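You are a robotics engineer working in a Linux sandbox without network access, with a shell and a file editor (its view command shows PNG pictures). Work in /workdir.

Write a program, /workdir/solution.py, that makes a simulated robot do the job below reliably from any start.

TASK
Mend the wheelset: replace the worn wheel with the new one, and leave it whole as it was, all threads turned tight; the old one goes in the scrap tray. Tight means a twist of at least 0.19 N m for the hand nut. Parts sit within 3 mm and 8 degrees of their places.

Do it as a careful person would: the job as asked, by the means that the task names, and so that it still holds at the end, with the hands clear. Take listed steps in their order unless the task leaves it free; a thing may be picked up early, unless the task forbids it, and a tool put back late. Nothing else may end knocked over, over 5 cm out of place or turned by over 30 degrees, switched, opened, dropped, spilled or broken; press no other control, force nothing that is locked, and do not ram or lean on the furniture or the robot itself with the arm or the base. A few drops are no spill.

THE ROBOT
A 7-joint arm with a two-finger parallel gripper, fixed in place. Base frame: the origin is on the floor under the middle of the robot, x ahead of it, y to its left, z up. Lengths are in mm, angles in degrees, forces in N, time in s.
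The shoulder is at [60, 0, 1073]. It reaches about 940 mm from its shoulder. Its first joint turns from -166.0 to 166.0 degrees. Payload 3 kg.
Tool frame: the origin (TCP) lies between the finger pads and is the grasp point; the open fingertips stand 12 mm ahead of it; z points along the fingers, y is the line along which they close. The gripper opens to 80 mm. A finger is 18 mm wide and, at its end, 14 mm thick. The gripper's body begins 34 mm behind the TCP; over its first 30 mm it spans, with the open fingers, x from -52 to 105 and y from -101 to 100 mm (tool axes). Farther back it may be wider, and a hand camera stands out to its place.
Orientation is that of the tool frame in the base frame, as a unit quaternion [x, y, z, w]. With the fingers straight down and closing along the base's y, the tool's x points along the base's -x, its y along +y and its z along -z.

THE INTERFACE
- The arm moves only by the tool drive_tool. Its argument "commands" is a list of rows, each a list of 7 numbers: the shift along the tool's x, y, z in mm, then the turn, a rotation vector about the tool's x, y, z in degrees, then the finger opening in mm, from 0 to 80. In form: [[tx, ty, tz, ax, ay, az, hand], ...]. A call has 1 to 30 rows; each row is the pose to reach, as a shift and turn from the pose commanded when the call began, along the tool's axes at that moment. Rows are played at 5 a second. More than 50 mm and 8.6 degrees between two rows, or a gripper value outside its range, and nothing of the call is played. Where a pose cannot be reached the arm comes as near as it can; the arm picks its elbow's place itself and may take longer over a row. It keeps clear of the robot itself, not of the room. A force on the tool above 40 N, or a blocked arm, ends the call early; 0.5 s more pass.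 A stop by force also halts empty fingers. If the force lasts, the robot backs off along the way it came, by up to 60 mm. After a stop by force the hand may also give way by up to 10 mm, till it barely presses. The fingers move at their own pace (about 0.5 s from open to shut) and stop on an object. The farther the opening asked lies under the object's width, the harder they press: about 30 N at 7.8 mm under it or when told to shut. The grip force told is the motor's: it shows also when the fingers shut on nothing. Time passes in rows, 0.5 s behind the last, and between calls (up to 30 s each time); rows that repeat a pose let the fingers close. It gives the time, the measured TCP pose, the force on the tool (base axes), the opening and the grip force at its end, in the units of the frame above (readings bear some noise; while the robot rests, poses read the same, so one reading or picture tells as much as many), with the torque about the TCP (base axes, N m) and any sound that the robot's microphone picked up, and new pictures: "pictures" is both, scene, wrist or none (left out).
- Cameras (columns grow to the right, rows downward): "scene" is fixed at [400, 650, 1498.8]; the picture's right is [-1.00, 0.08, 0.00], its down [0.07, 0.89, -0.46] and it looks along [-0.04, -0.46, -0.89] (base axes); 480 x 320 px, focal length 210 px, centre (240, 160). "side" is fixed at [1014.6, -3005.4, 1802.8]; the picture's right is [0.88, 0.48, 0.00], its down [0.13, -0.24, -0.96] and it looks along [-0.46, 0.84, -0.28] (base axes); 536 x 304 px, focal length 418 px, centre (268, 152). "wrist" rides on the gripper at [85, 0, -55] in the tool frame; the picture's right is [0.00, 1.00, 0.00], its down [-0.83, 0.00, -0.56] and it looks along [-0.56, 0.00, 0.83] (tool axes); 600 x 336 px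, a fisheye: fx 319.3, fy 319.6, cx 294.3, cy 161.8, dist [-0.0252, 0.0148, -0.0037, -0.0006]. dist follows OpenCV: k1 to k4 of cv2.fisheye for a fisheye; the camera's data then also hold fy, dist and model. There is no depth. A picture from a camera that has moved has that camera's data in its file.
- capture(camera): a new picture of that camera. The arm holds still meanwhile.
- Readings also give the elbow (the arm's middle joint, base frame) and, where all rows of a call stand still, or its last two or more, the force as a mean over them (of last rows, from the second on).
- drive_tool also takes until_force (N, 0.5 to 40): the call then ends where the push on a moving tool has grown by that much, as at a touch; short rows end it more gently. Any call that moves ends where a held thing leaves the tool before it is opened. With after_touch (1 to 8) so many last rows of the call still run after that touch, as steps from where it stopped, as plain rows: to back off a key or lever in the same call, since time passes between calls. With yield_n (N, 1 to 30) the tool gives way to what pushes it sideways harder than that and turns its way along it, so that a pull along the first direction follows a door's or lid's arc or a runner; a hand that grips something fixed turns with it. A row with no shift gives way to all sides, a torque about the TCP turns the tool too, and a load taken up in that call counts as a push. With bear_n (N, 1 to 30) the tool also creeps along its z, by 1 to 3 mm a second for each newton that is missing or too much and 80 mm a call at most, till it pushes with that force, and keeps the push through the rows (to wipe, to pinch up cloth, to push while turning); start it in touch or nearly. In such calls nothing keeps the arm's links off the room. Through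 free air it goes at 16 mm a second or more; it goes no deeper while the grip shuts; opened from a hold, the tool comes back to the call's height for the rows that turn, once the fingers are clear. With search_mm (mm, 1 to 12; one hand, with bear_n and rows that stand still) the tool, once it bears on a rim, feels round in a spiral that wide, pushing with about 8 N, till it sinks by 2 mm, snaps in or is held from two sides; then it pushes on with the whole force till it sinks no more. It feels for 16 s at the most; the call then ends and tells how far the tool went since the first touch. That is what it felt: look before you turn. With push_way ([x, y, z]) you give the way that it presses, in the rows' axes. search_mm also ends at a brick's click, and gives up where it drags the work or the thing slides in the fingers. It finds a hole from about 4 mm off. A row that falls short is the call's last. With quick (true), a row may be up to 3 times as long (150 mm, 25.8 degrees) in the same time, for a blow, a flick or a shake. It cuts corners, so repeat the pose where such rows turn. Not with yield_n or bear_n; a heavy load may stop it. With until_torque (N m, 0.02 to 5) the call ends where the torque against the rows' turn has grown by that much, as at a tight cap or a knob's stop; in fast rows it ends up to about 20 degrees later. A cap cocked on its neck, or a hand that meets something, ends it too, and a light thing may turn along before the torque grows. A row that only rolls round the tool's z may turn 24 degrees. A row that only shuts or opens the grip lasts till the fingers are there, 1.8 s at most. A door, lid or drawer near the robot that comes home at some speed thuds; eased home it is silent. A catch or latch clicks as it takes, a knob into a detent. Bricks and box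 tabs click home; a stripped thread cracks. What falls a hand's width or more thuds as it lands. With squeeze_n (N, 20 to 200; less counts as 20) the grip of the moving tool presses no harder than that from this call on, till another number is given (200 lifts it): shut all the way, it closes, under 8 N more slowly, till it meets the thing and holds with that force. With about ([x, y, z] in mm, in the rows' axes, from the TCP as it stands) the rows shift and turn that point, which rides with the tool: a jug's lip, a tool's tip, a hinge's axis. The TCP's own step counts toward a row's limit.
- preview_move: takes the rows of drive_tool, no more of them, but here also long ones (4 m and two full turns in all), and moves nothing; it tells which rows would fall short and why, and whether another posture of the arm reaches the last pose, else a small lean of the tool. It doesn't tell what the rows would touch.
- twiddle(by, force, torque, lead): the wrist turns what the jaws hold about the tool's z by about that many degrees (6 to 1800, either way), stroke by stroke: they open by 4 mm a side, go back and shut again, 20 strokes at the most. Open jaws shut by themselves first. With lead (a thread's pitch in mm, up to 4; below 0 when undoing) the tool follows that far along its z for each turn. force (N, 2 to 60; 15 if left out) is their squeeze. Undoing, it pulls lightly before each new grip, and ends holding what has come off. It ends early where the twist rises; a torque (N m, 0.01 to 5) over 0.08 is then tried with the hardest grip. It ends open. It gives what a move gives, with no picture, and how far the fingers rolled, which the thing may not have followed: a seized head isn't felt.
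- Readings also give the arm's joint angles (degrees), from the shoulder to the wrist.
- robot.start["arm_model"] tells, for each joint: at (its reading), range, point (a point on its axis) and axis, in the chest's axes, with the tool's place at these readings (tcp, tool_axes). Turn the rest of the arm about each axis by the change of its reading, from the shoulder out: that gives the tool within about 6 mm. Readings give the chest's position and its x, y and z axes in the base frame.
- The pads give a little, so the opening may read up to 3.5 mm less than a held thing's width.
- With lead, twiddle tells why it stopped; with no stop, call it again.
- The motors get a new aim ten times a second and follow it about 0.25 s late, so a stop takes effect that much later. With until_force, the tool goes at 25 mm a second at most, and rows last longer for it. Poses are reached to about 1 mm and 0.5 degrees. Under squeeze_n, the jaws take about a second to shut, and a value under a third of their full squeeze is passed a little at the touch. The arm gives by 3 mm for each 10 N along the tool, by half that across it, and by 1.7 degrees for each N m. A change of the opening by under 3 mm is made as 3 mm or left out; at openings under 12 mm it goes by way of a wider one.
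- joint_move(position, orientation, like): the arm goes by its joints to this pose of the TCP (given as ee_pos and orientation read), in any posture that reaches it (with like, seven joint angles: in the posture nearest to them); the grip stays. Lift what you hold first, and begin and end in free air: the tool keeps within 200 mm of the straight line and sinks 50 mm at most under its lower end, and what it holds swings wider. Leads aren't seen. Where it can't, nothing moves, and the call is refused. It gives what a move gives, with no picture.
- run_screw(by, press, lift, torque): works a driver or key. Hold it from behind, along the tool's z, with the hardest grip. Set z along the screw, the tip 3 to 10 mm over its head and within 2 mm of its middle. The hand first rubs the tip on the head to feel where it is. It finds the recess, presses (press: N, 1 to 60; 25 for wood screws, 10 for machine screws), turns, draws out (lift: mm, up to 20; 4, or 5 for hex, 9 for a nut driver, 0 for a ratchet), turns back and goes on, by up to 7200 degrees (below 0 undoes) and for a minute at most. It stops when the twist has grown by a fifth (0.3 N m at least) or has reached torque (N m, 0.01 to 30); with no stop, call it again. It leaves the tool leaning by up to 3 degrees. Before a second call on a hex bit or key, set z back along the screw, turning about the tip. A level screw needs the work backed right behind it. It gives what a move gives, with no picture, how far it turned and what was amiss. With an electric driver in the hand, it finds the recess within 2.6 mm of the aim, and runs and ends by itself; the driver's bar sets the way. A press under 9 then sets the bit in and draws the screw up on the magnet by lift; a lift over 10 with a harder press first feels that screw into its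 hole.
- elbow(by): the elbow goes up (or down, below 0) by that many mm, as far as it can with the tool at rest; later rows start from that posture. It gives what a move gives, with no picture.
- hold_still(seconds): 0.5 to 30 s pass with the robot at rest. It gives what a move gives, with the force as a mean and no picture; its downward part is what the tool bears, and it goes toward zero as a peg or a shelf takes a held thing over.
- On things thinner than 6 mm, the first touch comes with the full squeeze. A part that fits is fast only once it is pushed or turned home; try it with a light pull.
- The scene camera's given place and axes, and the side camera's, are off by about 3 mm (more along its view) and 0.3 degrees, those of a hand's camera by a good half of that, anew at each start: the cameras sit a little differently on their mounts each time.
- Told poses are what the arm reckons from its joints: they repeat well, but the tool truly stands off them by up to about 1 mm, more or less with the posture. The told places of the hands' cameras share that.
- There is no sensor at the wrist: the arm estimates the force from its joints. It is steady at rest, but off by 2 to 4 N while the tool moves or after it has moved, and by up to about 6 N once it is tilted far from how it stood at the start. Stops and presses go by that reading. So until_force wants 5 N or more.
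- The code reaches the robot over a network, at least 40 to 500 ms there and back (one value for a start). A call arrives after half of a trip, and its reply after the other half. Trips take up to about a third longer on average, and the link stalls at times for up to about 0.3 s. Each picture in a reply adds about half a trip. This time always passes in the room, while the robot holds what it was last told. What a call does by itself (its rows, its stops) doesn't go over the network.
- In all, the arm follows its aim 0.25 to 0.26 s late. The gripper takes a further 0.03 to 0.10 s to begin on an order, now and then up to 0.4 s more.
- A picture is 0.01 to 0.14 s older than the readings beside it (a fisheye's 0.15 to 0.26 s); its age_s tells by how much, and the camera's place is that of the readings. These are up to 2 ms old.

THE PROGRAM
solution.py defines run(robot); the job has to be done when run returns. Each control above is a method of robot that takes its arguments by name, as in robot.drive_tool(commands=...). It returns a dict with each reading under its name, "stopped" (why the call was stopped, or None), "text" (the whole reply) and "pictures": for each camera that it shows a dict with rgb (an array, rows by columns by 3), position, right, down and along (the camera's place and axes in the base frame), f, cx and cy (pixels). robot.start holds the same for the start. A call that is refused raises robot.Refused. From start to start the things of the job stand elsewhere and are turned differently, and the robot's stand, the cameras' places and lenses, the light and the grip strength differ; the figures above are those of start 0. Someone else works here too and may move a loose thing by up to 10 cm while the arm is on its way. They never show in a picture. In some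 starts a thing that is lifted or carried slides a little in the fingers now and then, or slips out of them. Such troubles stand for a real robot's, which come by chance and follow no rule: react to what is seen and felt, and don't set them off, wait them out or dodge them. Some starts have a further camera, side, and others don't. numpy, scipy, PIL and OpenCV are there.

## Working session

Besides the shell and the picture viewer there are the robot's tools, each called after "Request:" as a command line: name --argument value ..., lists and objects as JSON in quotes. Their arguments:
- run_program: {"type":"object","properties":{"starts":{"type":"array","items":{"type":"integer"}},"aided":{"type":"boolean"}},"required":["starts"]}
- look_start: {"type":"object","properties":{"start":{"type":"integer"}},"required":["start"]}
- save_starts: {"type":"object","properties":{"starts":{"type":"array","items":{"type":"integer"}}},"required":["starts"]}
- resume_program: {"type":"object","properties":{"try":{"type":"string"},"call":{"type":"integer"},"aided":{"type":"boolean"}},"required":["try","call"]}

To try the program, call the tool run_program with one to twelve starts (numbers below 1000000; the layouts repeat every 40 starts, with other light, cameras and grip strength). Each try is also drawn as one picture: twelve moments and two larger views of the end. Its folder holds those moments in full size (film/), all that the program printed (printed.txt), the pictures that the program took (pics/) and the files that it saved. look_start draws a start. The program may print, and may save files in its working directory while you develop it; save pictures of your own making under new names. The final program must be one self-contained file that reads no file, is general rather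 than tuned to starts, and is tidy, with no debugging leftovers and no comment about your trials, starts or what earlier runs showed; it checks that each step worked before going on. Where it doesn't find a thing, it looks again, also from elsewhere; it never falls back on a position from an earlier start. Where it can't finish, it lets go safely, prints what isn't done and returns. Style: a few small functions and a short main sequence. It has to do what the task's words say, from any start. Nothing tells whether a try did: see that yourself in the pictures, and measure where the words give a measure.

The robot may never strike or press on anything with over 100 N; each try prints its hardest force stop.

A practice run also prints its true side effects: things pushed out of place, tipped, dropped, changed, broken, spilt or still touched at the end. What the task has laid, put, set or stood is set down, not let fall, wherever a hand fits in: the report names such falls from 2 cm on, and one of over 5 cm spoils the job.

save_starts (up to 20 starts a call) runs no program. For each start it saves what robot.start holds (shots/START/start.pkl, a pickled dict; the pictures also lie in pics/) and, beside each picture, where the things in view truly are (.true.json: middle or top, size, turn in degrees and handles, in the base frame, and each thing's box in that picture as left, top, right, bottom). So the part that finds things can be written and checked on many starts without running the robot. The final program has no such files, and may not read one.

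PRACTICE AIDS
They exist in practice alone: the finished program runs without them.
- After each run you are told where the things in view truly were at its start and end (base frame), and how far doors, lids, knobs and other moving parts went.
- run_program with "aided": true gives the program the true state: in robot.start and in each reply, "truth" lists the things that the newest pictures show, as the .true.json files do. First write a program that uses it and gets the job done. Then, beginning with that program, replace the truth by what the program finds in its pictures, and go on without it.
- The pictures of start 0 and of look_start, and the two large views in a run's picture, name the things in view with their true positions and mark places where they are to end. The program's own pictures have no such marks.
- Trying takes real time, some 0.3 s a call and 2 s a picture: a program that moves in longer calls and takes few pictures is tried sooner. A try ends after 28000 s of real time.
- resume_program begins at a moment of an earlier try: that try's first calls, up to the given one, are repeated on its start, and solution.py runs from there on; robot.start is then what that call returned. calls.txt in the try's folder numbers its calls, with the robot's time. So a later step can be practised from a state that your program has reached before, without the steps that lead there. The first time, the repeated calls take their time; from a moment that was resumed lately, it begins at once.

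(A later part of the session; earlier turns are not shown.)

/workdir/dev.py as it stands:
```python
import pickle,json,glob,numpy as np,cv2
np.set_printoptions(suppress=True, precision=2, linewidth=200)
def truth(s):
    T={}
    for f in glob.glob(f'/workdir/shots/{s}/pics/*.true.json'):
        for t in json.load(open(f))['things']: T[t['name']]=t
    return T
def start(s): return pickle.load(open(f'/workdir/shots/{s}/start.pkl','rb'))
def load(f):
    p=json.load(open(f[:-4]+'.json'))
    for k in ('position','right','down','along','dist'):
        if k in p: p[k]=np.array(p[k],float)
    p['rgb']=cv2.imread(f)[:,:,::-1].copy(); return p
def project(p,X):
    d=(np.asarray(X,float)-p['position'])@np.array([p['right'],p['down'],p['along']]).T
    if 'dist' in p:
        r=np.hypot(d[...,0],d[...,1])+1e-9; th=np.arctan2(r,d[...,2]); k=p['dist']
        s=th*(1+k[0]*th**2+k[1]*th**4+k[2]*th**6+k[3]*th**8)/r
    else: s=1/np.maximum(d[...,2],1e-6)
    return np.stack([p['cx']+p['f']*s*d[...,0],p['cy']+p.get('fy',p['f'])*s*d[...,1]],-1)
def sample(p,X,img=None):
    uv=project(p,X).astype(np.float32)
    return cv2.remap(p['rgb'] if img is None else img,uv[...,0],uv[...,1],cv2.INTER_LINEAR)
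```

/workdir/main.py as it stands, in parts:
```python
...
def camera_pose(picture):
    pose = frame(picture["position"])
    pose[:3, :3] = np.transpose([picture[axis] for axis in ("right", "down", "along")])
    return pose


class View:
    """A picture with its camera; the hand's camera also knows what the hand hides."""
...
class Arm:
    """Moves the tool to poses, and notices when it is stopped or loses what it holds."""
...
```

Request:
run_program --starts '[2,16,5,19]' --aided true

```text
start 2: the program ran to its end; ended at 599 s after 346 calls; force stops 0; side effects: none; picture: runs/012_start2/film.png
truly, at the start (base frame, mm): roughing wheel middle [646.0, 306.0, 784.0], turned -45.0 degrees; polishing wheel middle [646.0, 306.0, 812.0], turned -45.0 degrees; new wheel middle [704.0, 417.0, 754.0], turned 117.0 degrees; clamp flange middle [646.0, 306.0, 859.0], turned -45.0 degrees; hand nut middle [646.0, 306.0, 878.0], turned -45.0 degrees; worn wheel middle [646.0, 306.0, 840.0], turned -45.0 degrees; scrap tray top [788.0, 227.0, 744.0], turned 135.0 degrees
truly, at the end (base frame, mm): roughing wheel middle [646.0, 306.0, 784.0], turned -45.0 degrees; polishing wheel middle [646.0, 306.0, 812.0], turned -45.0 degrees; new wheel middle [646.0, 306.0, 840.0], turned -46.0 degrees; clamp flange middle [645.0, 306.0, 859.0], turned -57.0 degrees; hand nut middle [646.0, 306.0, 878.0], turned -45.0 degrees; worn wheel middle [788.0, 229.0, 758.0], turned -62.0 degrees; scrap tray top [788.0, 227.0, 744.0], turned 135.0 degrees; scrap tray middle [788.0, 227.0, 750.0], turned -45.0 degrees; cloth carton middle [453.0, 492.0, 749.0], turned 45.0 degrees; spray carton middle [366.0, 409.0, 751.0], turned 45.0 degrees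; leaflet middle [877.0, 556.0, 873.0], turned -43.0 degrees; battery middle [878.0, 65.0, 768.0], turned -45.0 degrees; lens stop middle [928.0, 122.0, 762.0], turned -45.0 degrees; teal mailer right inner wall middle [346.0, 510.0, 741.0], turned to 0.0 degrees (shut 90.0, open 0.0); lens table middle [1013.0, 199.0, 749.0], turned 45.0 degrees; teal mailer right wall top middle [322.0, 534.0, 741.0], turned to 0.0 degrees (shut 90.0, open 0.0)
truly, parts that move: teal mailer right inner wall turns from 90 (shut) to 0 (open) degrees: 0 at the start, 0 to 0 on the way, 0 at the end; teal mailer right wall top turns from 90 (shut) to 0 (open) degrees: 0 at the start, 0 to 0 on the way, 0 at the end; teal mailer right outer wall turns from 90 (shut) to 0 (open) degrees: -0 at the start, -0 to -0 on the way, -0 at the end; teal mailer right back ear turns from 90 (shut) to 0 (open) degrees: 0 at the start, 0 to 0 on the way, 0 at the end; teal mailer right front ear turns from 90 (shut) to 0 (open) degrees: -0 at the start, -0 to -0 on the way, -0 at the end; teal mailer right lid wing turns from 90 (shut) to 0 (open) degrees: 0 at the start, 0 to 0 on the way, 0 at the end
 596.3 the wheel set is mended

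start 16: the program ran to its end; ended at 939 s after 482 calls; force stops 0; side effects: none; picture: runs/012_start16/film.png
truly, at the start (base frame, mm): roughing wheel middle [723.0, 310.0, 784.0], turned -90.0 degrees; polishing wheel middle [723.0, 310.0, 812.0], turned -90.0 degrees; new wheel middle [787.0, 476.0, 754.0], turned 168.0 degrees; clamp flange middle [723.0, 310.0, 859.0], turned -90.0 degrees; hand nut middle [723.0, 310.0, 878.0], turned -90.0 degrees; worn wheel middle [723.0, 310.0, 840.0], turned -90.0 degrees; scrap tray top [768.0, 153.0, 744.0], turned 90.0 degrees; battery middle [717.0, -25.0, 768.0], turned -90.0 degrees; battery middle [717.0, -60.0, 768.0], turned -90.0 degrees; target lamp middle [717.0, -95.0, 756.0], turned -90.0 degrees
truly, at the end (base frame, mm): roughing wheel middle [723.0, 310.0, 784.0], turned -90.0 degrees; polishing wheel middle [723.0, 310.0, 812.0], turned -90.0 degrees; new wheel middle [723.0, 310.0, 840.0], turned -87.0 degrees; clamp flange middle [723.0, 310.0, 859.0], turned -90.0 degrees; hand nut middle [723.0, 310.0, 878.0], turned -95.0 degrees; worn wheel middle [764.0, 152.0, 758.0], turned -25.0 degrees; scrap tray top [768.0, 153.0, 744.0], turned 90.0 degrees; scrap tray middle [768.0, 153.0, 750.0], turned -90.0 degrees; leaflet middle [1015.0, 388.0, 873.0], turned -97.0 degrees; cloth carton middle [718.0, 578.0, 749.0], turned 0.0 degrees; spray carton middle [598.0, 580.0, 751.0], turned 0.0 degrees; battery middle [717.0, -25.0, 768.0], turned -90.0 degrees; lens stop middle [792.0, -20.0, 762.0], turned -90.0 degrees; battery middle [717.0, -60.0, 768.0], turned -90.0 degrees; teal mailer right inner wall middle [655.0, 666.0, 741.0], turned to 0.0 degrees (shut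 90.0, open 0.0); lens table middle [907.0, -25.0, 749.0], turned 0.0 degrees
truly, parts that move: teal mailer right inner wall turns from 90 (shut) to 0 (open) degrees: 0 at the start, 0 to 0 on the way, 0 at the end; teal mailer right wall top turns from 90 (shut) to 0 (open) degrees: 0 at the start, 0 to 0 on the way, 0 at the end; teal mailer right outer wall turns from 90 (shut) to 0 (open) degrees: -0 at the start, -0 to -0 on the way, -0 at the end; teal mailer right front ear turns from 90 (shut) to 0 (open) degrees: -0 at the start, -0 to -0 on the way, -0 at the end; teal mailer right back ear turns from 90 (shut) to 0 (open) degrees: 0 at the start, 0 to 0 on the way, 0 at the end; teal mailer right lid wing turns from 90 (shut) to 0 (open) degrees: 0 at the start, 0 to 0 on the way, 0 at the end
 409.4 trying again: the new wheel was not made out in the fingers
 425.4 while letting go: the new wheel was not made out in the fingers
 438.6 while letting go: the new wheel was not made out in the fingers
 452.3 while letting go: the new wheel was not made out in the fingers
 452.3 trying again: the new wheel needs another grip
 465.3 while letting go: the new wheel was not made out in the fingers
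 478.5 while letting go: the new wheel was not made out in the fingers
 491.7 while letting go: the new wheel was not made out in the fingers
 491.7 trying again: the new wheel needs another grip
 504.6 while letting go: the new wheel was not made out in the fingers
 517.8 while letting go: the new wheel was not made out in the fingers
 530.6 while letting go: the new wheel was not made out in the fingers
 530.6 trying again: the new wheel needs another grip
 543.8 while letting go: the new wheel was not made out in the fingers
 556.7 while letting go: the new wheel was not made out in the fingers
 569.8 while letting go: the new wheel was not made out in the fingers
 569.8 trying again: the new wheel needs another grip
 582.8 while letting go: the new wheel was not made out in the fingers
 596.0 while letting go: the new wheel was not made out in the fingers
 609.1 while letting go: the new wheel was not made out in the fingers
 609.1 trying again: the new wheel needs another grip
 622.4 while letting go: the new wheel was not made out in the fingers
 635.7 while letting go: the new wheel was not made out in the fingers
 935.5 the wheel set is mended

start 5: the program ran to its end; ended at 550 s after 329 calls; force stops 0; side effects: none; picture: runs/012_start5/film.png
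truly, at the start (base frame, mm): roughing wheel middle [190.0, 723.0, 784.0], turned 0.0 degrees; polishing wheel middle [190.0, 723.0, 812.0], turned 0.0 degrees; new wheel middle [42.0, 756.0, 754.0], turned -157.0 degrees; clamp flange middle [190.0, 723.0, 859.0], turned 0.0 degrees; hand nut middle [190.0, 723.0, 878.0], turned 0.0 degrees; worn wheel middle [190.0, 723.0, 840.0], turned 0.0 degrees; scrap tray top [347.0, 768.0, 744.0], turned 180.0 degrees; spray carton middle [-80.0, 598.0, 751.0], turned 90.0 degrees
truly, at the end (base frame, mm): roughing wheel middle [190.0, 723.0, 784.0], turned 0.0 degrees; polishing wheel middle [190.0, 723.0, 812.0], turned 0.0 degrees; new wheel middle [190.0, 723.0, 840.0], turned 3.0 degrees; clamp flange middle [190.0, 723.0, 859.0], turned 8.0 degrees; hand nut middle [190.0, 723.0, 878.0], turned -3.0 degrees; worn wheel middle [345.0, 763.0, 758.0], turned 80.0 degrees; scrap tray top [347.0, 768.0, 744.0], turned 180.0 degrees; scrap tray middle [347.0, 768.0, 750.0], turned 0.0 degrees; cloth carton middle [-78.0, 718.0, 749.0], turned 90.0 degrees; leaflet middle [187.0, 1045.0, 873.0], turned -1.0 degrees; spray carton middle [-80.0, 598.0, 751.0], turned 90.0 degrees; battery middle [525.0, 717.0, 768.0], turned 0.0 degrees; lens stop middle [520.0, 792.0, 762.0], turned 0.0 degrees; teal mailer right inner wall middle [-166.0, 655.0, 741.0], turned to 0.0 degrees (shut 90.0, open 0.0); lens table middle [525.0, 907.0, 749.0], turned 90.0 degrees; teal mailer right wall top middle [-200.0, 655.0, 741.0], turned to 0.0 degrees (shut 90.0, open 0.0)
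truly, parts that move: teal mailer right inner wall turns from 90 (shut) to 0 (open) degrees: 0 at the start, 0 to 0 on the way, 0 at the end; teal mailer right wall top turns from 90 (shut) to 0 (open) degrees: 0 at the start, 0 to 0 on the way, 0 at the end; teal mailer right outer wall turns from 90 (shut) to 0 (open) degrees: -0 at the start, -0 to -0 on the way, -0 at the end; teal mailer right back ear turns from 90 (shut) to 0 (open) degrees: 0 at the start, 0 to 0 on the way, 0 at the end; teal mailer right front ear turns from 90 (shut) to 0 (open) degrees: -0 at the start, -0 to -0 on the way, -0 at the end; teal mailer right lid wing turns from 90 (shut) to 0 (open) degrees: 0 at the start, 0 to 0 on the way, 0 at the end
 547.4 the wheel set is mended

start 19: the program ran to its end; ended at 625 s after 361 calls; force stops 0; side effects: none; picture: runs/012_start19/film.png
truly, at the start (base frame, mm): roughing wheel middle [221.0, 660.0, 784.0], turned -45.0 degrees; polishing wheel middle [221.0, 660.0, 812.0], turned -45.0 degrees; new wheel middle [274.0, 763.0, 754.0], turned -177.0 degrees; clamp flange middle [221.0, 660.0, 859.0], turned -45.0 degrees; hand nut middle [221.0, 660.0, 878.0], turned -45.0 degrees; worn wheel middle [221.0, 660.0, 840.0], turned -45.0 degrees; scrap tray top [364.0, 581.0, 744.0], turned 135.0 degrees; battery middle [479.0, 394.0, 768.0], turned -45.0 degrees; battery middle [454.0, 419.0, 768.0], turned -45.0 degrees; marker pin middle [526.0, 346.0, 757.0], turned -45.0 degrees; target lamp middle [503.0, 369.0, 756.0], turned -45.0 degrees; parts stand middle [509.0, 363.0, 748.0], turned -45.0 degrees; lens stop middle [503.0, 475.0, 762.0], turned -45.0 degrees; battery cover middle [606.0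, 366.0, 751.0], turned -45.0 degrees; axis wheel middle [560.0, 426.0, 746.0], turned -45.0 degrees
truly, at the end (base frame, mm): roughing wheel middle [221.0, 660.0, 784.0], turned -45.0 degrees; polishing wheel middle [221.0, 660.0, 812.0], turned -45.0 degrees; new wheel middle [222.0, 660.0, 840.0], turned -43.0 degrees; clamp flange middle [221.0, 659.0, 859.0], turned -48.0 degrees; hand nut middle [221.0, 660.0, 878.0], turned -20.0 degrees; worn wheel middle [362.0, 579.0, 758.0], turned 14.0 degrees; scrap tray top [364.0, 581.0, 744.0], turned 135.0 degrees; scrap tray middle [364.0, 581.0, 750.0], turned -45.0 degrees; cloth carton middle [28.0, 846.0, 749.0], turned 45.0 degrees; leaflet middle [455.0, 886.0, 873.0], turned -36.0 degrees; spray carton middle [-58.0, 762.0, 751.0], turned 45.0 degrees; battery middle [454.0, 419.0, 768.0], turned -45.0 degrees; lens stop middle [503.0, 475.0, 762.0], turned -45.0 degrees; teal mailer right inner wall middle [-78.0, 863.0, 741.0], turned to 0.0 degrees (shut 90.0, open 0.0); lens table middle [588.0, 553.0, 749.0], turned 45.0 degrees; teal mailer right wall top middle [-103.0, 888.0, 741.0], turned to 0.0 degrees (shut 90.0, open 0.0)
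truly, parts that move: teal mailer right inner wall turns from 90 (shut) to 0 (open) degrees: 0 at the start, 0 to 0 on the way, 0 at the end; teal mailer right wall top turns from 90 (shut) to 0 (open) degrees: 0 at the start, 0 to 0 on the way, 0 at the end; teal mailer right outer wall turns from 90 (shut) to 0 (open) degrees: -0 at the start, -0 to -0 on the way, -0 at the end; teal mailer right front ear turns from 90 (shut) to 0 (open) degrees: -0 at the start, -0 to -0 on the way, -0 at the end; teal mailer right back ear turns from 90 (shut) to 0 (open) degrees: 0 at the start, 0 to 0 on the way, 0 at the end; teal mailer right lid wing turns from 90 (shut) to 0 (open) degrees: 0 at the start, 0 to 0 on the way, 0 at the end
 622.5 the wheel set is mended
```

```bash
cd /workdir && grep -v ' #' runs/012_start16/log.txt | awk '($1>=370 && $1<=440) || ($1>=630 && $1<=760)' | cut -c1-250; ls runs/012_start16
```

```text
 372.1   VIEW 37
 372.1   MEASURE polishing wheel  [0.92] [723.33 309.35 798.21] tilt 0.1 x -178.5 TRUE [723.0, 310.0, 812.0] tilt 0 key -180.0 ERR [ 0.34 -0.62  0.21] 0.1 KEYERR 1.5
 375.0   VIEW 38
 375.0   MEASURE polishing wheel  [0.9] [723.41 309.47 798.11] tilt 0.1 x -179.1 TRUE [723.0, 310.0, 812.0] tilt 0 key -180.0 ERR [ 0.41 -0.52  0.11] 0.1 KEYERR 0.9
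 375.0   KEY -179.09307325512856
 375.0 >> take new wheel
 376.4 >> locate new wheel
 380.7   VIEW 39
 380.7   MEASURE new wheel  [0.04, 0.04, 0.02, 0.03, 0.03, 0.07, 0.12, 0.14, 0.14, 0.06, 0.06, 0.03] None TRUE [787.0, 476.0, 754.0] tilt 0 key 78.0
 380.7   MEASURE new wheel  [0.95] [787.56 475.87 739.65] tilt 0.3 x 75.8 TRUE [787.0, 476.0, 754.0] tilt 0 key 78.0 ERR [ 0.61 -0.09 -0.35] 0.3 KEYERR -2.2
 380.7 >> plan_grip new wheel
 380.7   PLAN [784.67 473.15 770.93] swing 190 tilt 27.0
 393.9   VIEW 40
 393.9   MEASURE new wheel  [0.71] [787.03 476.52 740.71] tilt 0.3 x 80.2 TRUE [787.0, 476.0, 754.0] tilt 0 key 78.0 ERR [0.04 0.44 0.71] 0.3 KEYERR 2.2
 395.3   VIEW 41
 395.3   MEASURE new wheel  [0.74] [787.03 476.53 740.72] tilt 0.3 x 80.2 TRUE [787.0, 476.0, 754.0] tilt 0 key 78.0 ERR [0.05 0.46 0.72] 0.3 KEYERR 2.2
 399.8   VIEW 42
 399.8   MEASURE new wheel  [0.72] [787.34 475.97 740.3 ] tilt 0.2 x 80.7 TRUE [787.0, 476.0, 754.0] tilt 0 key 78.0 ERR [ 0.37 -0.06  0.3 ] 0.2 KEYERR 2.7
 408.2 >> check_hold
 409.4   VIEW 43
 409.4   MEASURE new wheel held [0.43, 0.4, 0.43, 0.42, 0.19, 0.36, 0.29] None TRUE [787.0, 477.0, 917.0] tilt 0 key 78.0
 409.4 PRINT trying again: the new wheel was not made out in the fingers
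 409.4 >> let_go
 409.4 >> park
 409.4 >> find_room new wheel
 418.1   VIEW 44
 418.1   -> find_room [595.64 162.26 740.7 ]
 418.1 >> plan_put
 418.1   PLAN [599.87 162.69 772.2 ] swing 6 tilt 26.8
 424.1 >> check_hold
 425.4   VIEW 45
 425.4   MEASURE new wheel held [0.49, 0.49, 0.5, 0.48, 0.14, 0.48, 0.43] None TRUE [596.0, 161.0, 788.0] tilt 0 key -123.0
 425.4 PRINT while letting go: the new wheel was not made out in the fingers
 425.4 >> park
 425.4 >> find_room new wheel
 431.4   VIEW 46
 431.4   -> find_room [595.64 162.26 740.7 ]
 431.4 >> plan_put
 431.4   PLAN [599.9  162.32 772.2 ] swing 1 tilt 26.8
 437.3 >> check_hold
 438.6   VIEW 47
 438.6   MEASURE new wheel held [0.45, 0.46, 0.46, 0.44, 0.18, 0.45, 0.42] None TRUE [596.0, 161.0, 790.0] tilt 0 key -128.0
 438.6 PRINT while letting go: the new wheel was not made out in the fingers
 438.6 >> park
 438.6 >> find_room new wheel
 634.4 >> check_hold
 635.7   VIEW 77
 635.7   MEASURE new wheel held [0.46, 0.47, 0.46, 0.45, 0.16, 0.46, 0.45] None TRUE [596.0, 161.0, 789.0] tilt 0 key -118.0
 635.7 PRINT while letting go: the new wheel was not made out in the fingers
 635.7 >> park
 635.7 >> find_room new wheel
 641.8   VIEW 78
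 641.8   -> find_room [595.64 162.26 740.7 ]
 641.8 >> plan_put
 641.8   PLAN [599.9  162.32 772.2 ] swing 1 tilt 26.8
 648.0 >> check_hold
 649.3   VIEW 79
 649.3   MEASURE new wheel held [0.5, 0.46, 0.51, 0.44, 0.18, 0.45, 0.45] [596.58 160.74 776.33] tilt 1.0 x -132.7 TRUE [596.0, 161.0, 788.0] tilt 1 key -128.0 ERR [ 0.37 -0.4   2.32] 0.0 KEYERR -4.7
 649.3   HOLD [-10.8   -0.15  29.28] axis [27.11 -0.02] yaw -32.9
 649.3 >> set_down
 657.7   -> set_down True
 662.3 >> take new wheel
 663.4 >> locate new wheel
 666.3   VIEW 80
 666.3   MEASURE new wheel  [0.96] [595.   160.95 740.48] tilt 0.0 x -127.4 TRUE [595.0, 162.0, 754.0] tilt 0 key -128.0 ERR [ 0.   -1.06  0.48] 0.0 KEYERR 0.6
 666.3 >> plan_grip new wheel
 666.3   PLAN [595.   160.94 768.98] swing 20 tilt 0.0
 674.0   VIEW 81
 674.0   MEASURE new wheel  [0.96] [594.95 161.74 740.77] tilt 0.2 x -128.0 TRUE [595.0, 162.0, 754.0] tilt 0 key -128.0 ERR [-0.01 -0.22  0.77] 0.2 KEYERR -0.0
 675.5   VIEW 82
 675.5   MEASURE new wheel  [0.97] [594.98 161.79 740.75] tilt 0.2 x -127.9 TRUE [595.0, 162.0, 754.0] tilt 0 key -128.0 ERR [-0.   -0.16  0.75] 0.2 KEYERR 0.1
 680.1   VIEW 83
 680.1   MEASURE new wheel  [0.87] [595.03 161.88 740.65] tilt 0.2 x -127.9 TRUE [595.0, 162.0, 754.0] tilt 0 key -128.0 ERR [ 0.06 -0.07  0.65] 0.2 KEYERR 0.1
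 688.6 >> check_hold
 689.9   VIEW 84
 689.9   MEASURE new wheel held [0.82] [595.39 161.12 906.85] tilt 0.3 x -127.5 TRUE [595.0, 161.0, 920.0] tilt 0 key -128.0 ERR [0.45 0.17 0.85] 0.3 KEYERR 0.5
 689.9   HOLD [-0.14  0.04 28.45] axis [-0.34  0.03] yaw -15.9
 689.9 >> slide_on
 693.6 >> check_hold
 694.9   VIEW 85
 694.9   MEASURE new wheel held [0.95] [723.64 309.49 894.55] tilt 0.1 x 178.8 TRUE [724.0, 310.0, 908.0] tilt 0 key -179.0 ERR [-0.34 -0.51  0.55] 0.1 KEYERR -2.2
 694.9   HOLD [-0.06  0.12 28.25] axis [-0.2   0.02] yaw -13.6
 711.9 >> check_seated new wheel
 715.8   VIEW 86
 715.8   MEASURE new wheel  [0.92] [723.16 309.44 826.08] tilt 0.2 x -179.3 TRUE [723.0, 310.0, 840.0] tilt 0 key -177.0 ERR [ 0.2  -0.53  0.08] 0.2 KEYERR -2.3
 715.8 >> take clamp flange
 717.0 >> locate clamp flange
 722.2   VIEW 87
 722.2   MEASURE clamp flange  [0.82] [643.74 501.88 740.31] tilt 0.0 x 0.0 TRUE [644.0, 503.0, 746.0] tilt 0 key -180.0 ERR [-0.26 -1.12  0.31] 0.0
 722.2 >> plan_grip clamp flange
 722.2   PLAN [643.74 501.88 753.11] swing -15 tilt 0.0
 730.2   VIEW 88
 730.2   MEASURE clamp flange  [0.62] [643.31 502.23 740.8 ] tilt 0.3 x -0.0 TRUE [644.0, 503.0, 746.0] tilt 0 key -180.0 ERR [-0.72 -0.8   0.8 ] 0.3
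 731.7   VIEW 89
 731.7   MEASURE clamp flange  [0.66] [643.32 502.25 740.83] tilt 0.3 x -0.0 TRUE [644.0, 503.0, 746.0] tilt 0 key -180.0 ERR [-0.7  -0.77  0.83] 0.3
 736.0   VIEW 90
 736.0   MEASURE clamp flange  [0.57] [643.55 502.56 740.75] tilt 0.5 x -0.0 TRUE [644.0, 503.0, 746.0] tilt 0 key -180.0 ERR [-0.5  -0.46  0.75] 0.5
 744.8 >> check_hold
 746.0   VIEW 91
 746.0   MEASURE clamp flange held [0.7, 0.73, 0.73, 0.69, 0.34, 0.68, 0.35] [644.25 503.85 923.5 ] tilt 1.7 x 25.7 TRUE [644.0, 504.0, 929.0] tilt 0 key -180.0 ERR [ 0.08 -0.2   0.5 ] 1.7
 746.0   HOLD [-1.29 -0.03 12.3 ] axis [ 1.93 -0.01] yaw -180.0
 746.0 >> slide_on
 750.2 >> check_hold
 751.4   VIEW 92
 751.4   MEASURE clamp flange held [0.8, 0.77, 0.79, 0.76, 0.3, 0.77, 0.36] [723.31 309.16 893.37] tilt 0.6 x 25.0 TRUE [723.0, 309.0, 899.0] tilt 2 key -180.0 ERR [0.33 0.22 0.37] -1.4
 751.4   HOLD [-1.53 -0.24 12.69] axis [ 1.63 -0.02] yaw 180.0
 758.6 >> check_seated clamp flange
calls.txt
film
film.png
log.txt
pics
printed.txt
solution.py
views.pkl
```

```bash
cd /workdir && for s in 2 5 19; do echo == $s; grep -v -e ' #' -e VIEW -e '>> \(spot\|plan\|check\|locate\)' runs/012_start$s/log.txt | sed -e 's/TRUE.*ERR \[/ERR [/' | cut -c1-170; done | head -190
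```

```text
== 2
 >> find_spindle
   -> spot_spindles [array([645., 306., 740.])]
   4.0   MEASURE hand nut  [0.82] [644.77 303.99 864.56] tilt 0.0 x -0.0 ERR [-1.23 -2.01 -1.44] 0.0
   4.0   -> spot_spindles [array([648., 306., 740.])]
   7.7   MEASURE hand nut  [0.81] [644.89 304.55 864.59] tilt 0.0 x -0.0 ERR [-1.11 -1.45 -1.41] 0.0
  10.1   MEASURE hand nut  [0.84] [644.99 304.66 864.48] tilt 0.0 x -0.0 ERR [-1.01 -1.34 -1.52] 0.0
  22.1   MEASURE hand nut  [0.86] [646.65 307.37 864.62] tilt 0.0 x -0.0 ERR [ 0.66  1.37 -1.38] 0.0
  26.3   MEASURE hand nut  [0.89] [646.81 305.12 864.48] tilt 0.0 x -0.0 ERR [ 0.81 -0.88 -1.52] 0.0
  30.6   MEASURE hand nut  [0.9] [644.56 304.88 864.57] tilt 0.0 x 0.0 ERR [-1.44 -1.11 -1.43] 0.0
  34.7   MEASURE hand nut  [0.87] [644.28 307.28 864.78] tilt 0.0 x 0.0 ERR [-1.72  1.29 -1.22] 0.0
  34.7   FOOT [645.57 306.16 740.3 ] shift [ 84.39   1.7  -56.48]
  34.7 >> take hand nut
  41.4   MEASURE hand nut  [0.89] [645.7  305.94 865.84] tilt 0.0 x -0.0 ERR [-0.31 -0.07 -0.16] 0.0
  41.4   PLAN [645.57 306.16 882.84] swing 0 tilt 0.0
  45.5   MEASURE hand nut  [0.79, 0.78, 0.17, 0.15] [645.31 306.07 866.51] tilt 0.2 x -0.0 ERR [-0.66  0.08  0.51] 0.2
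  46.9   MEASURE hand nut  [0.79, 0.79, 0.17, 0.15] [645.36 306.05 866.36] tilt 0.2 x -0.0 ERR [-0.6   0.07  0.36] 0.2
  50.8   MEASURE hand nut  [0.88] [645.49 306.18 866.45] tilt 0.3 x -0.0 ERR [-0.57  0.17  0.45] 0.3
  53.8 >> draw_off
  53.8 >> unscrew
 156.1   MEASURE hand nut held [0.88] [644.43 306.09 916.24] tilt 0.5 x -152.1 ERR [-0.5   0.16  0.24] 0.5
 156.1   HOLD [-0.6   0.1  18.56] axis [ 0.43 -0.  ] yaw 180.0
 156.1 >> park
 156.1 >> find_room hand nut
 162.2   -> find_room [520.57 406.16 740.3 ]
 162.2   PLAN [520.1  406.14 758.86] swing -51 tilt 0.4
 169.2   MEASURE hand nut held [0.89] [520.66 405.57 774.78] tilt 0.4 x -10.0 ERR [ 0.65 -0.51 -0.22] -0.6
 169.2   HOLD [-0.74  0.03 18.62] axis [0.59 0.01] yaw 180.0
 169.2 >> set_down
 176.6   -> set_down True
 176.6 >> take clamp flange
 183.0   MEASURE clamp flange  [0.88] [645.56 305.99 852.99] tilt 0.2 x -0.0 ERR [-0.45 -0.03 -0.01] 0.2
 183.0   PLAN [645.57 306.16 865.79] swing 0 tilt 0.0
 187.7   MEASURE clamp flange  [0.89] [645.67 306.13 853.56] tilt 0.5 x -0.0 ERR [-0.38  0.11  0.56] 0.5
 188.9   MEASURE clamp flange  [0.86] [645.68 306.09 853.52] tilt 0.5 x -0.0 ERR [-0.37  0.06  0.52] 0.5
 192.6   MEASURE clamp flange  [0.79, 0.79, 0.29, 0.22, 0.2, 0.27, 0.27] [646.1  306.51 853.34] tilt 0.6 x -0.0 ERR [0.04 0.49 0.34] 0.6
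 195.8 >> draw_off
 201.1   MEASURE clamp flange held [0.57, 0.61, 0.6, 0.57, 0.38, 0.6, 0.35] [646.39 306.26 922.64] tilt 0.8 x 28.0 ERR [ 0.34  0.2  -0.36] 0.8
 201.1   HOLD [-0.89 -0.16 12.46] axis [0.43 0.01] yaw 180.0
 201.1 >> park
 201.1 >> find_room clamp flange
 204.7   -> find_room [660.57 138.66 740.3 ]
 204.7   PLAN [659.99 138.1  752.77] swing 42 tilt 0.4
 211.9   MEASURE clamp flange held [0.55, 0.57, 0.61, 0.49, 0.32, 0.51, 0.26] [659.8  138.03 775.32] tilt 0.3 x 55.1 ERR [-0.18  0.01  0.32] -0.7
 211.9   HOLD [-0.57 -0.2  12.38] axis [0.36 0.02] yaw -180.0
 211.9 >> set_down
 219.7   -> set_down True
 219.7 >> is_scrapped
 225.1   -> spot_tray [783.07 226.16 740.3 ]
 225.1   -> is_scrapped False
 225.1 >> take worn wheel
 230.4   MEASURE worn wheel  [0.89] [645.47 306.05 825.63] tilt 0.2 x 0.0 ERR [-0.56  0.09 -0.37] 0.2
 230.4   PLAN [645.57 306.16 854.13] swing 0 tilt 0.0
 235.8   MEASURE worn wheel  [0.92] [645.56 306.3  825.6 ] tilt 0.1 x 0.0 ERR [-0.45  0.32 -0.4 ] 0.1
 237.0   MEASURE worn wheel  [0.92] [645.59 306.32 825.64] tilt 0.1 x 0.0 ERR [-0.42  0.35 -0.36] 0.1
 240.7   MEASURE worn wheel  [0.92] [645.9  306.46 825.59] tilt 0.0 x 0.0 ERR [-0.1   0.47 -0.41] 0.0
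 243.5 >> draw_off
 249.5   MEASURE worn wheel held [0.82] [646.   307.23 907.08] tilt 0.2 x 28.0 ERR [0.06 0.22 0.08] 0.2
 249.5   HOLD [-0.52  0.07 28.62] axis [0.   0.02] yaw -180.0
 249.5 >> scrap
 252.6   -> spot_tray None
 259.3   -> spot_tray None
 266.3   -> spot_tray None
 278.6   -> spot_tray None
 285.5   -> spot_tray None
 291.7   -> spot_tray [788.07 228.66 740.3 ]
 291.7   PLAN [787.58 228.5  772.92] swing -7 tilt 0.0
 302.0   MEASURE worn wheel held [0.79, 0.8, 0.8, 0.79, 0.8, 0.79, 0.8] [788.5  229.4  778.85] tilt 0.8 x 10.4 ERR [0.3  0.36 0.85] 0.8
 302.0   HOLD [-0.94  0.13 28.55] axis [ 0.84 -0.  ] yaw -180.0
 302.0   -> spot_tray [788.07 226.16 740.3 ]
 302.0 >> set_down
 310.3   -> set_down True
 310.3 >> is_scrapped
 315.0   -> spot_tray [785.57 226.16 740.3 ]
 315.0   -> is_scrapped True
 315.0 >> find_key
 321.0   MEASURE polishing wheel  [0.9] [645.67 306.28 797.6 ] tilt 0.0 x -135.0 ERR [-0.33  0.29 -0.4 ] 0.0 KEYERR -0.0
 323.4   MEASURE polishing wheel  [0.92] [645.93 306.26 797.83] tilt 0.1 x -135.6 ERR [-0.09  0.27 -0.17] 0.1 KEYERR -0.6
 323.4   KEY -135.60379477822312
 323.4 >> take new wheel
 328.2   MEASURE new wheel  [0.06, 0.17, 0.21, 0.19, 0.12, 0.14, 0.16, 0.14, 0.14, 0.1, 0.1, 0.03] None TRUE [704.0, 417.0, 754.0] tilt 0 key 27.0
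 328.2   MEASURE new wheel  [0.91] [703.67 416.38 739.93] tilt 0.1 x 25.2 ERR [-0.32 -0.6  -0.07] 0.1 KEYERR -1.8
 328.2   PLAN [703.69 416.4  768.43] swing 195 tilt 0.0
 340.0   MEASURE new wheel  [0.9] [703.78 417.34 739.96] tilt 0.1 x 29.0 ERR [-0.2   0.33 -0.04] 0.1 KEYERR 2.0
 341.2   MEASURE new wheel  [0.92] [703.72 417.27 739.95] tilt 0.1 x 29.5 ERR [-0.26  0.25 -0.05] 0.1 KEYERR 2.5
 345.0   MEASURE new wheel  [0.88] [703.7  416.88 739.85] tilt 0.1 x 26.9 ERR [-0.31 -0.13 -0.15] 0.1 KEYERR -0.1
 353.4   MEASURE new wheel held [0.87] [703.53 417.11 907.56] tilt 0.3 x 27.4 ERR [-0.43  0.04 -0.44] 0.3 KEYERR 0.4
 353.4   HOLD [ 0.17 -0.08 28.34] axis [-0.08 -0.05] yaw 20.6
 353.4 >> slide_on
 360.3   MEASURE new wheel held [0.91] [645.43 305.72 893.07] tilt 0.3 x -136.2 ERR [-0.52  0.76  0.07] 0.3 KEYERR -0.2
 360.3   HOLD [ 0.06 -0.23 28.63] axis [-0.16 -0.02] yaw 21.0
 377.8   MEASURE new wheel  [0.96] [645.98 306.12 825.5 ] tilt 0.1 x -136.3 ERR [-0.05  0.11 -0.5 ] 0.1 KEYERR -0.3
 377.8 >> take clamp flange
 383.3   MEASURE clamp flange  [0.87] [660.16 137.9  739.22] tilt 0.1 x 0.0 ERR [-0.83 -0.1  -0.78] 0.1
 383.3   PLAN [660.16 137.9  752.02] swing 55 tilt 0.0
 391.0   MEASURE clamp flange  [0.65] [660.71 138.86 739.59] tilt 0.5 x -0.0 ERR [-0.29  0.81 -0.41] 0.5
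 392.3   MEASURE clamp flange  [0.67] [660.7  138.82 739.64] tilt 0.4 x 0.0 ERR [-0.3   0.77 -0.36] 0.4
 396.6   MEASURE clamp flange  [0.59] [660.78 138.68 740.04] tilt 0.4 x -0.0 ERR [-0.22  0.64  0.04] 0.4
 405.5   MEASURE clamp flange held [0.64, 0.65, 0.67, 0.63, 0.37, 0.63, 0.38] [660.04 139.21 923.71] tilt 0.7 x 67.6 ERR [ 0.01  0.15 -0.29] 0.7
 405.5   HOLD [ 0.01 -0.04 11.89] axis [0.53 0.02] yaw 180.0
 405.5 >> slide_on
 410.4   MEASURE clamp flange held [0.63, 0.66, 0.62, 0.64, 0.4, 0.63, 0.36] [645.94 306.82 894.1 ] tilt 0.3 x 27.5 ERR [ 0.92 -0.21  0.1 ] -0.7
 410.4   HOLD [-0.4  -0.16 12.1 ] axis [ 0.69 -0.01] yaw -180.0
 427.0   MEASURE clamp flange  [0.81] [645.58 305.84 853.02] tilt 0.4 x -135.6 ERR [ 0.53 -0.16  0.02] 0.4
 427.0 >> take hand nut
 432.4   MEASURE hand nut  [0.92] [520.27 406.17 740.04] tilt 0.1 x -0.0 ERR [-0.74 -0.84  0.04] 0.1
 432.4   PLAN [520.27 406.16 757.04] swing -50 tilt 0.0
 439.8   MEASURE hand nut  [0.93] [520.18 406.75 740.13] tilt 0.1 x -0.0 ERR [-0.79 -0.24  0.13] 0.1
 441.1   MEASURE hand nut  [0.97] [520.19 406.78 740.2 ] tilt 0.1 x 0.0 ERR [-0.78 -0.23  0.2 ] 0.1
 444.8   MEASURE hand nut  [0.87] [520.29 406.75 740.13] tilt 0.0 x 0.0 ERR [-0.71 -0.26  0.13] 0.0
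 453.6   MEASURE hand nut held [0.9] [521.21 407.39 917.57] tilt 0.6 x -8.8 ERR [ 0.09 -0.61 -0.43] 0.6
 453.6   HOLD [-0.85 -0.01 17.62] axis [ 0.67 -0.01] yaw -180.0
 453.6 >> screw_on
 453.6 >> slide_on
 462.5   MEASURE hand nut held [0.87] [645.37 306.71 892.86] tilt 0.3 x -152.0 ERR [-0.61 -0.24 -0.14] -0.7
 462.5   HOLD [-1.08  0.04 17.73] axis [ 0.85 -0.01] yaw -180.0
 469.6 >> wiggle
 583.6 >> tighten
 593.0   -> tighten True
 596.3   MEASURE hand nut  [0.89] [645.32 306.38 866.01] tilt 0.2 x -135.6 ERR [-0.71  0.36  0.01] 0.2
 596.3 PRINT the wheel set is mended
 596.3 >> let_go
== 5
 >> find_spindle
   -> spot_spindles [array([186., 717., 740.])]
   4.5   MEASURE hand nut  [0.77] [190.83 721.55 865.81] tilt 0.0 x -0.0 ERR [ 0.82 -1.45 -0.19] 0.0
   4.5   -> spot_spindles [array([192., 723., 740.])]
   8.2   MEASURE hand nut  [0.78, 0.78] [191.   721.82 866.29] tilt 0.0 x 0.0 ERR [ 1.   -1.18  0.29] 0.0
  10.7   MEASURE hand nut  [0.76, 0.77] [190.66 722.09 866.32] tilt 0.0 x 0.0 ERR [ 0.66 -0.91  0.32] 0.0
  22.4   MEASURE hand nut  [0.9] [190.87 723.61 866.3 ] tilt 0.0 x -0.0 ERR [0.87 0.61 0.3 ] 0.0
  26.5   MEASURE hand nut  [0.87] [191.15 722.79 866.03] tilt 0.0 x -0.0 ERR [ 1.15 -0.21  0.03] 0.0
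  30.5   MEASURE hand nut  [0.88] [190.32 722.09 866.26] tilt 0.0 x -0.0 ERR [ 0.32 -0.91  0.26] 0.0
  34.7   MEASURE hand nut  [0.91] [190.11 723.09 866.04] tilt 0.0 x 0.0 ERR [0.11 0.09 0.04] 0.0
  34.7   FOOT [190.61 722.89 740.5 ] shift [ 84.13   1.18 -54.94]
  34.7 >> take hand nut
  41.3   MEASURE hand nut  [0.86] [191.13 722.67 865.81] tilt 0.1 x -0.0 ERR [ 1.12 -0.36 -0.19] 0.1
  41.3   PLAN [190.61 722.89 882.81] swing 0 tilt 0.0
  45.6   MEASURE hand nut  [0.79, 0.8, 0.14, 0.25] [190.88 722.76 866.57] tilt 0.5 x -0.0 ERR [ 0.93 -0.16  0.57] 0.5
  47.0   MEASURE hand nut  [0.79, 0.79, 0.15, 0.25] [190.96 722.76 866.55] tilt 0.3 x -0.0 ERR [ 0.99 -0.18  0.55] 0.3
  50.8   MEASURE hand nut  [0.88] [190.86 722.97 866.7 ] tilt 0.3 x -0.0 ERR [ 0.84 -0.08  0.7 ] 0.3
  53.7 >> draw_off
  53.7 >> unscrew
 156.3   MEASURE hand nut held [0.86] [190.4  722.18 919.6 ] tilt 0.6 x -99.7 ERR [ 0.42 -0.69 -0.4 ] 0.6
 156.3   HOLD [-1.08 -0.02 15.9 ] axis [ 0.77 -0.  ] yaw -180.0
 156.3 >> park
 156.3 >> find_room hand nut
 162.9   -> find_room [345.61 622.89 740.5 ]
 162.9   PLAN [345.16 622.16 756.41] swing -5 tilt 0.8
 168.8   MEASURE hand nut held [0.86] [345.25 622.73 775.04] tilt 0.1 x 60.0 ERR [1.25 0.71 0.04] 0.1
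 168.8   HOLD [-0.86  0.   15.75] axis [ 0.61 -0.  ] yaw 180.0
 168.8 >> set_down
 176.0   -> set_down True
 176.0 >> take clamp flange
 182.3   MEASURE clamp flange  [0.93] [190.9  722.76 852.94] tilt 0.2 x 0.0 ERR [ 0.91 -0.26 -0.06] 0.2
 182.3   PLAN [190.61 722.89 865.74] swing 0 tilt 0.0
 187.4   MEASURE clamp flange  [0.84] [190.84 722.88 853.53] tilt 0.5 x 0.0 ERR [ 0.85 -0.17  0.53] 0.5
 188.6   MEASURE clamp flange  [0.86] [190.85 722.77 853.71] tilt 0.4 x 0.0 ERR [ 0.87 -0.27  0.71] 0.4
 192.2   MEASURE clamp flange  [0.76, 0.76, 0.38, 0.21, 0.38, 0.45, 0.44] [190.92 723.11 853.63] tilt 0.8 x -0.0 ERR [0.91 0.02 0.63] 0.8
 195.5 >> draw_off
 200.7   MEASURE clamp flange held [0.74, 0.72, 0.76, 0.7, 0.46, 0.71, 0.41] [190.77 723.56 923.14] tilt 0.7 x 79.9 ERR [0.75 0.5  0.14] 0.7
 200.7   HOLD [-0.07 -0.23 12.26] axis [ 0.51 -0.03] yaw 180.0
 200.7 >> park
 200.7 >> find_room clamp flange
 204.4   -> find_room [ -4.39 655.39 740.5 ]
 204.4   PLAN [ -4.62 655.43 752.76] swing -6 tilt 0.5
 210.8   MEASURE clamp flange held [0.72, 0.7, 0.72, 0.71, 0.39, 0.69, 0.4] [ -3.98 656.19 775.14] tilt 0.6 x 89.9 ERR [0.04 0.13 0.14] -0.4
 210.8   HOLD [-0.58 -0.24 12.66] axis [ 1.01 -0.05] yaw -180.0
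 210.8 >> set_down
 218.7   -> set_down True
 218.7 >> is_scrapped
 224.0   -> spot_tray [345.61 765.39 740.5 ]
 224.0   -> is_scrapped False
 224.0 >> take worn wheel
 228.6   MEASURE worn wheel  [0.8, 0.84] [191.05 722.21 826.42] tilt 0.1 x -0.0 ERR [ 1.03 -0.8   0.42] 0.1
 228.6   PLAN [190.61 722.89 854.92] swing 0 tilt 0.0
 234.9   MEASURE worn wheel  [0.95] [191.08 722.95 826.2 ] tilt 0.2 x 0.0 ERR [ 1.03 -0.02  0.2 ] 0.2
 236.0   MEASURE worn wheel  [0.94] [190.91 723.01 826.07] tilt 0.1 x 0.0 ERR [0.9  0.04 0.07] 0.1
 240.4   MEASURE worn wheel  [0.87] [190.51 722.86 825.98] tilt 0.1 x -0.0 ERR [ 0.52 -0.11 -0.02] 0.1
 243.3 >> draw_off
 249.3   MEASURE worn wheel held [0.89] [190.   722.94 908.1 ] tilt 0.5 x 80.2 ERR [ 0.1 -0.   1.1] 0.5
 249.3   HOLD [ 0.22 -0.14 28.  ] axis [-0.19  0.04] yaw -180.0
 249.3 >> scrap
 252.3   -> spot_tray [345.61 762.89 740.5 ]
 252.3   PLAN [344.42 760.08 777.56] swing 91 tilt 6.0
 262.3   MEASURE worn wheel held [0.72, 0.68, 0.72, 0.67, 0.3, 0.65, 0.19] [345.39 762.67 783.78] tilt 5.8 x 159.9 ERR [ 0.9  -0.66  0.7 ] -0.2
 262.3   HOLD [ 0.17 -0.12 28.28] axis [-0.23  0.04] yaw -180.0
 262.3   -> spot_tray [348.11 765.39 740.5 ]
 262.3 >> set_down
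 271.0   -> set_down True
 271.0 >> is_scrapped
```

```bash
cd /workdir && cat > rv.py <<'E'
"""replay views of a practice run: views(folder) -> list of (View, meta)"""
import sys; sys.path.insert(0,'/workdir')
from dev import *
import main as M
PARTS={p.name:p for p in (M.NUT,M.FLANGE,M.WORN,M.NEW,M.LOWER)}
def files(run): return sorted(glob.glob(f'/workdir/runs/{run}/pics/*_wrist.png'),key=lambda f:int(f.split('/')[-1].split('_')[0]))[1:]
def metas(run): return pickle.load(open(f'/workdir/runs/{run}/views.pkl','rb'))
def view(run,i):
    m=metas(run)[i]; p=load(files(run)[i])
    assert np.allclose(p['position'],m['position'],atol=.2)
    a=M.Arm.__new__(M.Arm); a.reading=m; a.camera=m['camera']; a.held=PARTS.get(m['held']); a.hold=m['hold']
    return M.View(p,a),m
if __name__=='__main__':
    # rv.py cols scale run:i,j,k ...
    ims=[]
    for a in sys.argv[3:]:
        run,idx=a.split(':')
        for i in map(int,idx.split(',')):
            im=cv2.resize(cv2.imread(files(run)[i]),None,fx=float(sys.argv[2]),fy=float(sys.argv[2]),interpolation=cv2.INTER_CUBIC)
            cv2.putText(im,f'{run}:{i}',(3,12),0,0.4,(0,255,0),1); ims.append(im)
    c=int(sys.argv[1])
    while len(ims)%c: ims.append(0*ims[0])
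    cv2.imwrite('/workdir/v/a.png',np.vstack([np.hstack(ims[i:i+c]) for i in range(0,len(ims),c)]))
E
grep -B1 'spot_tray None' runs/012_start2/log.txt | head -3; grep VIEW runs/012_start2/log.txt | awk '$1>250 && $1<295'; python3 rv.py 3 0.9 012_start16:39,40,42,43,45,90 012_start2:31,32,33
```

```text
 252.6 >> spot_tray
 252.6   -> spot_tray None
--
 252.6   VIEW 27
 259.3   VIEW 28
 266.3   VIEW 29
 278.6   VIEW 30
 285.5   VIEW 31
 291.7   VIEW 32
```

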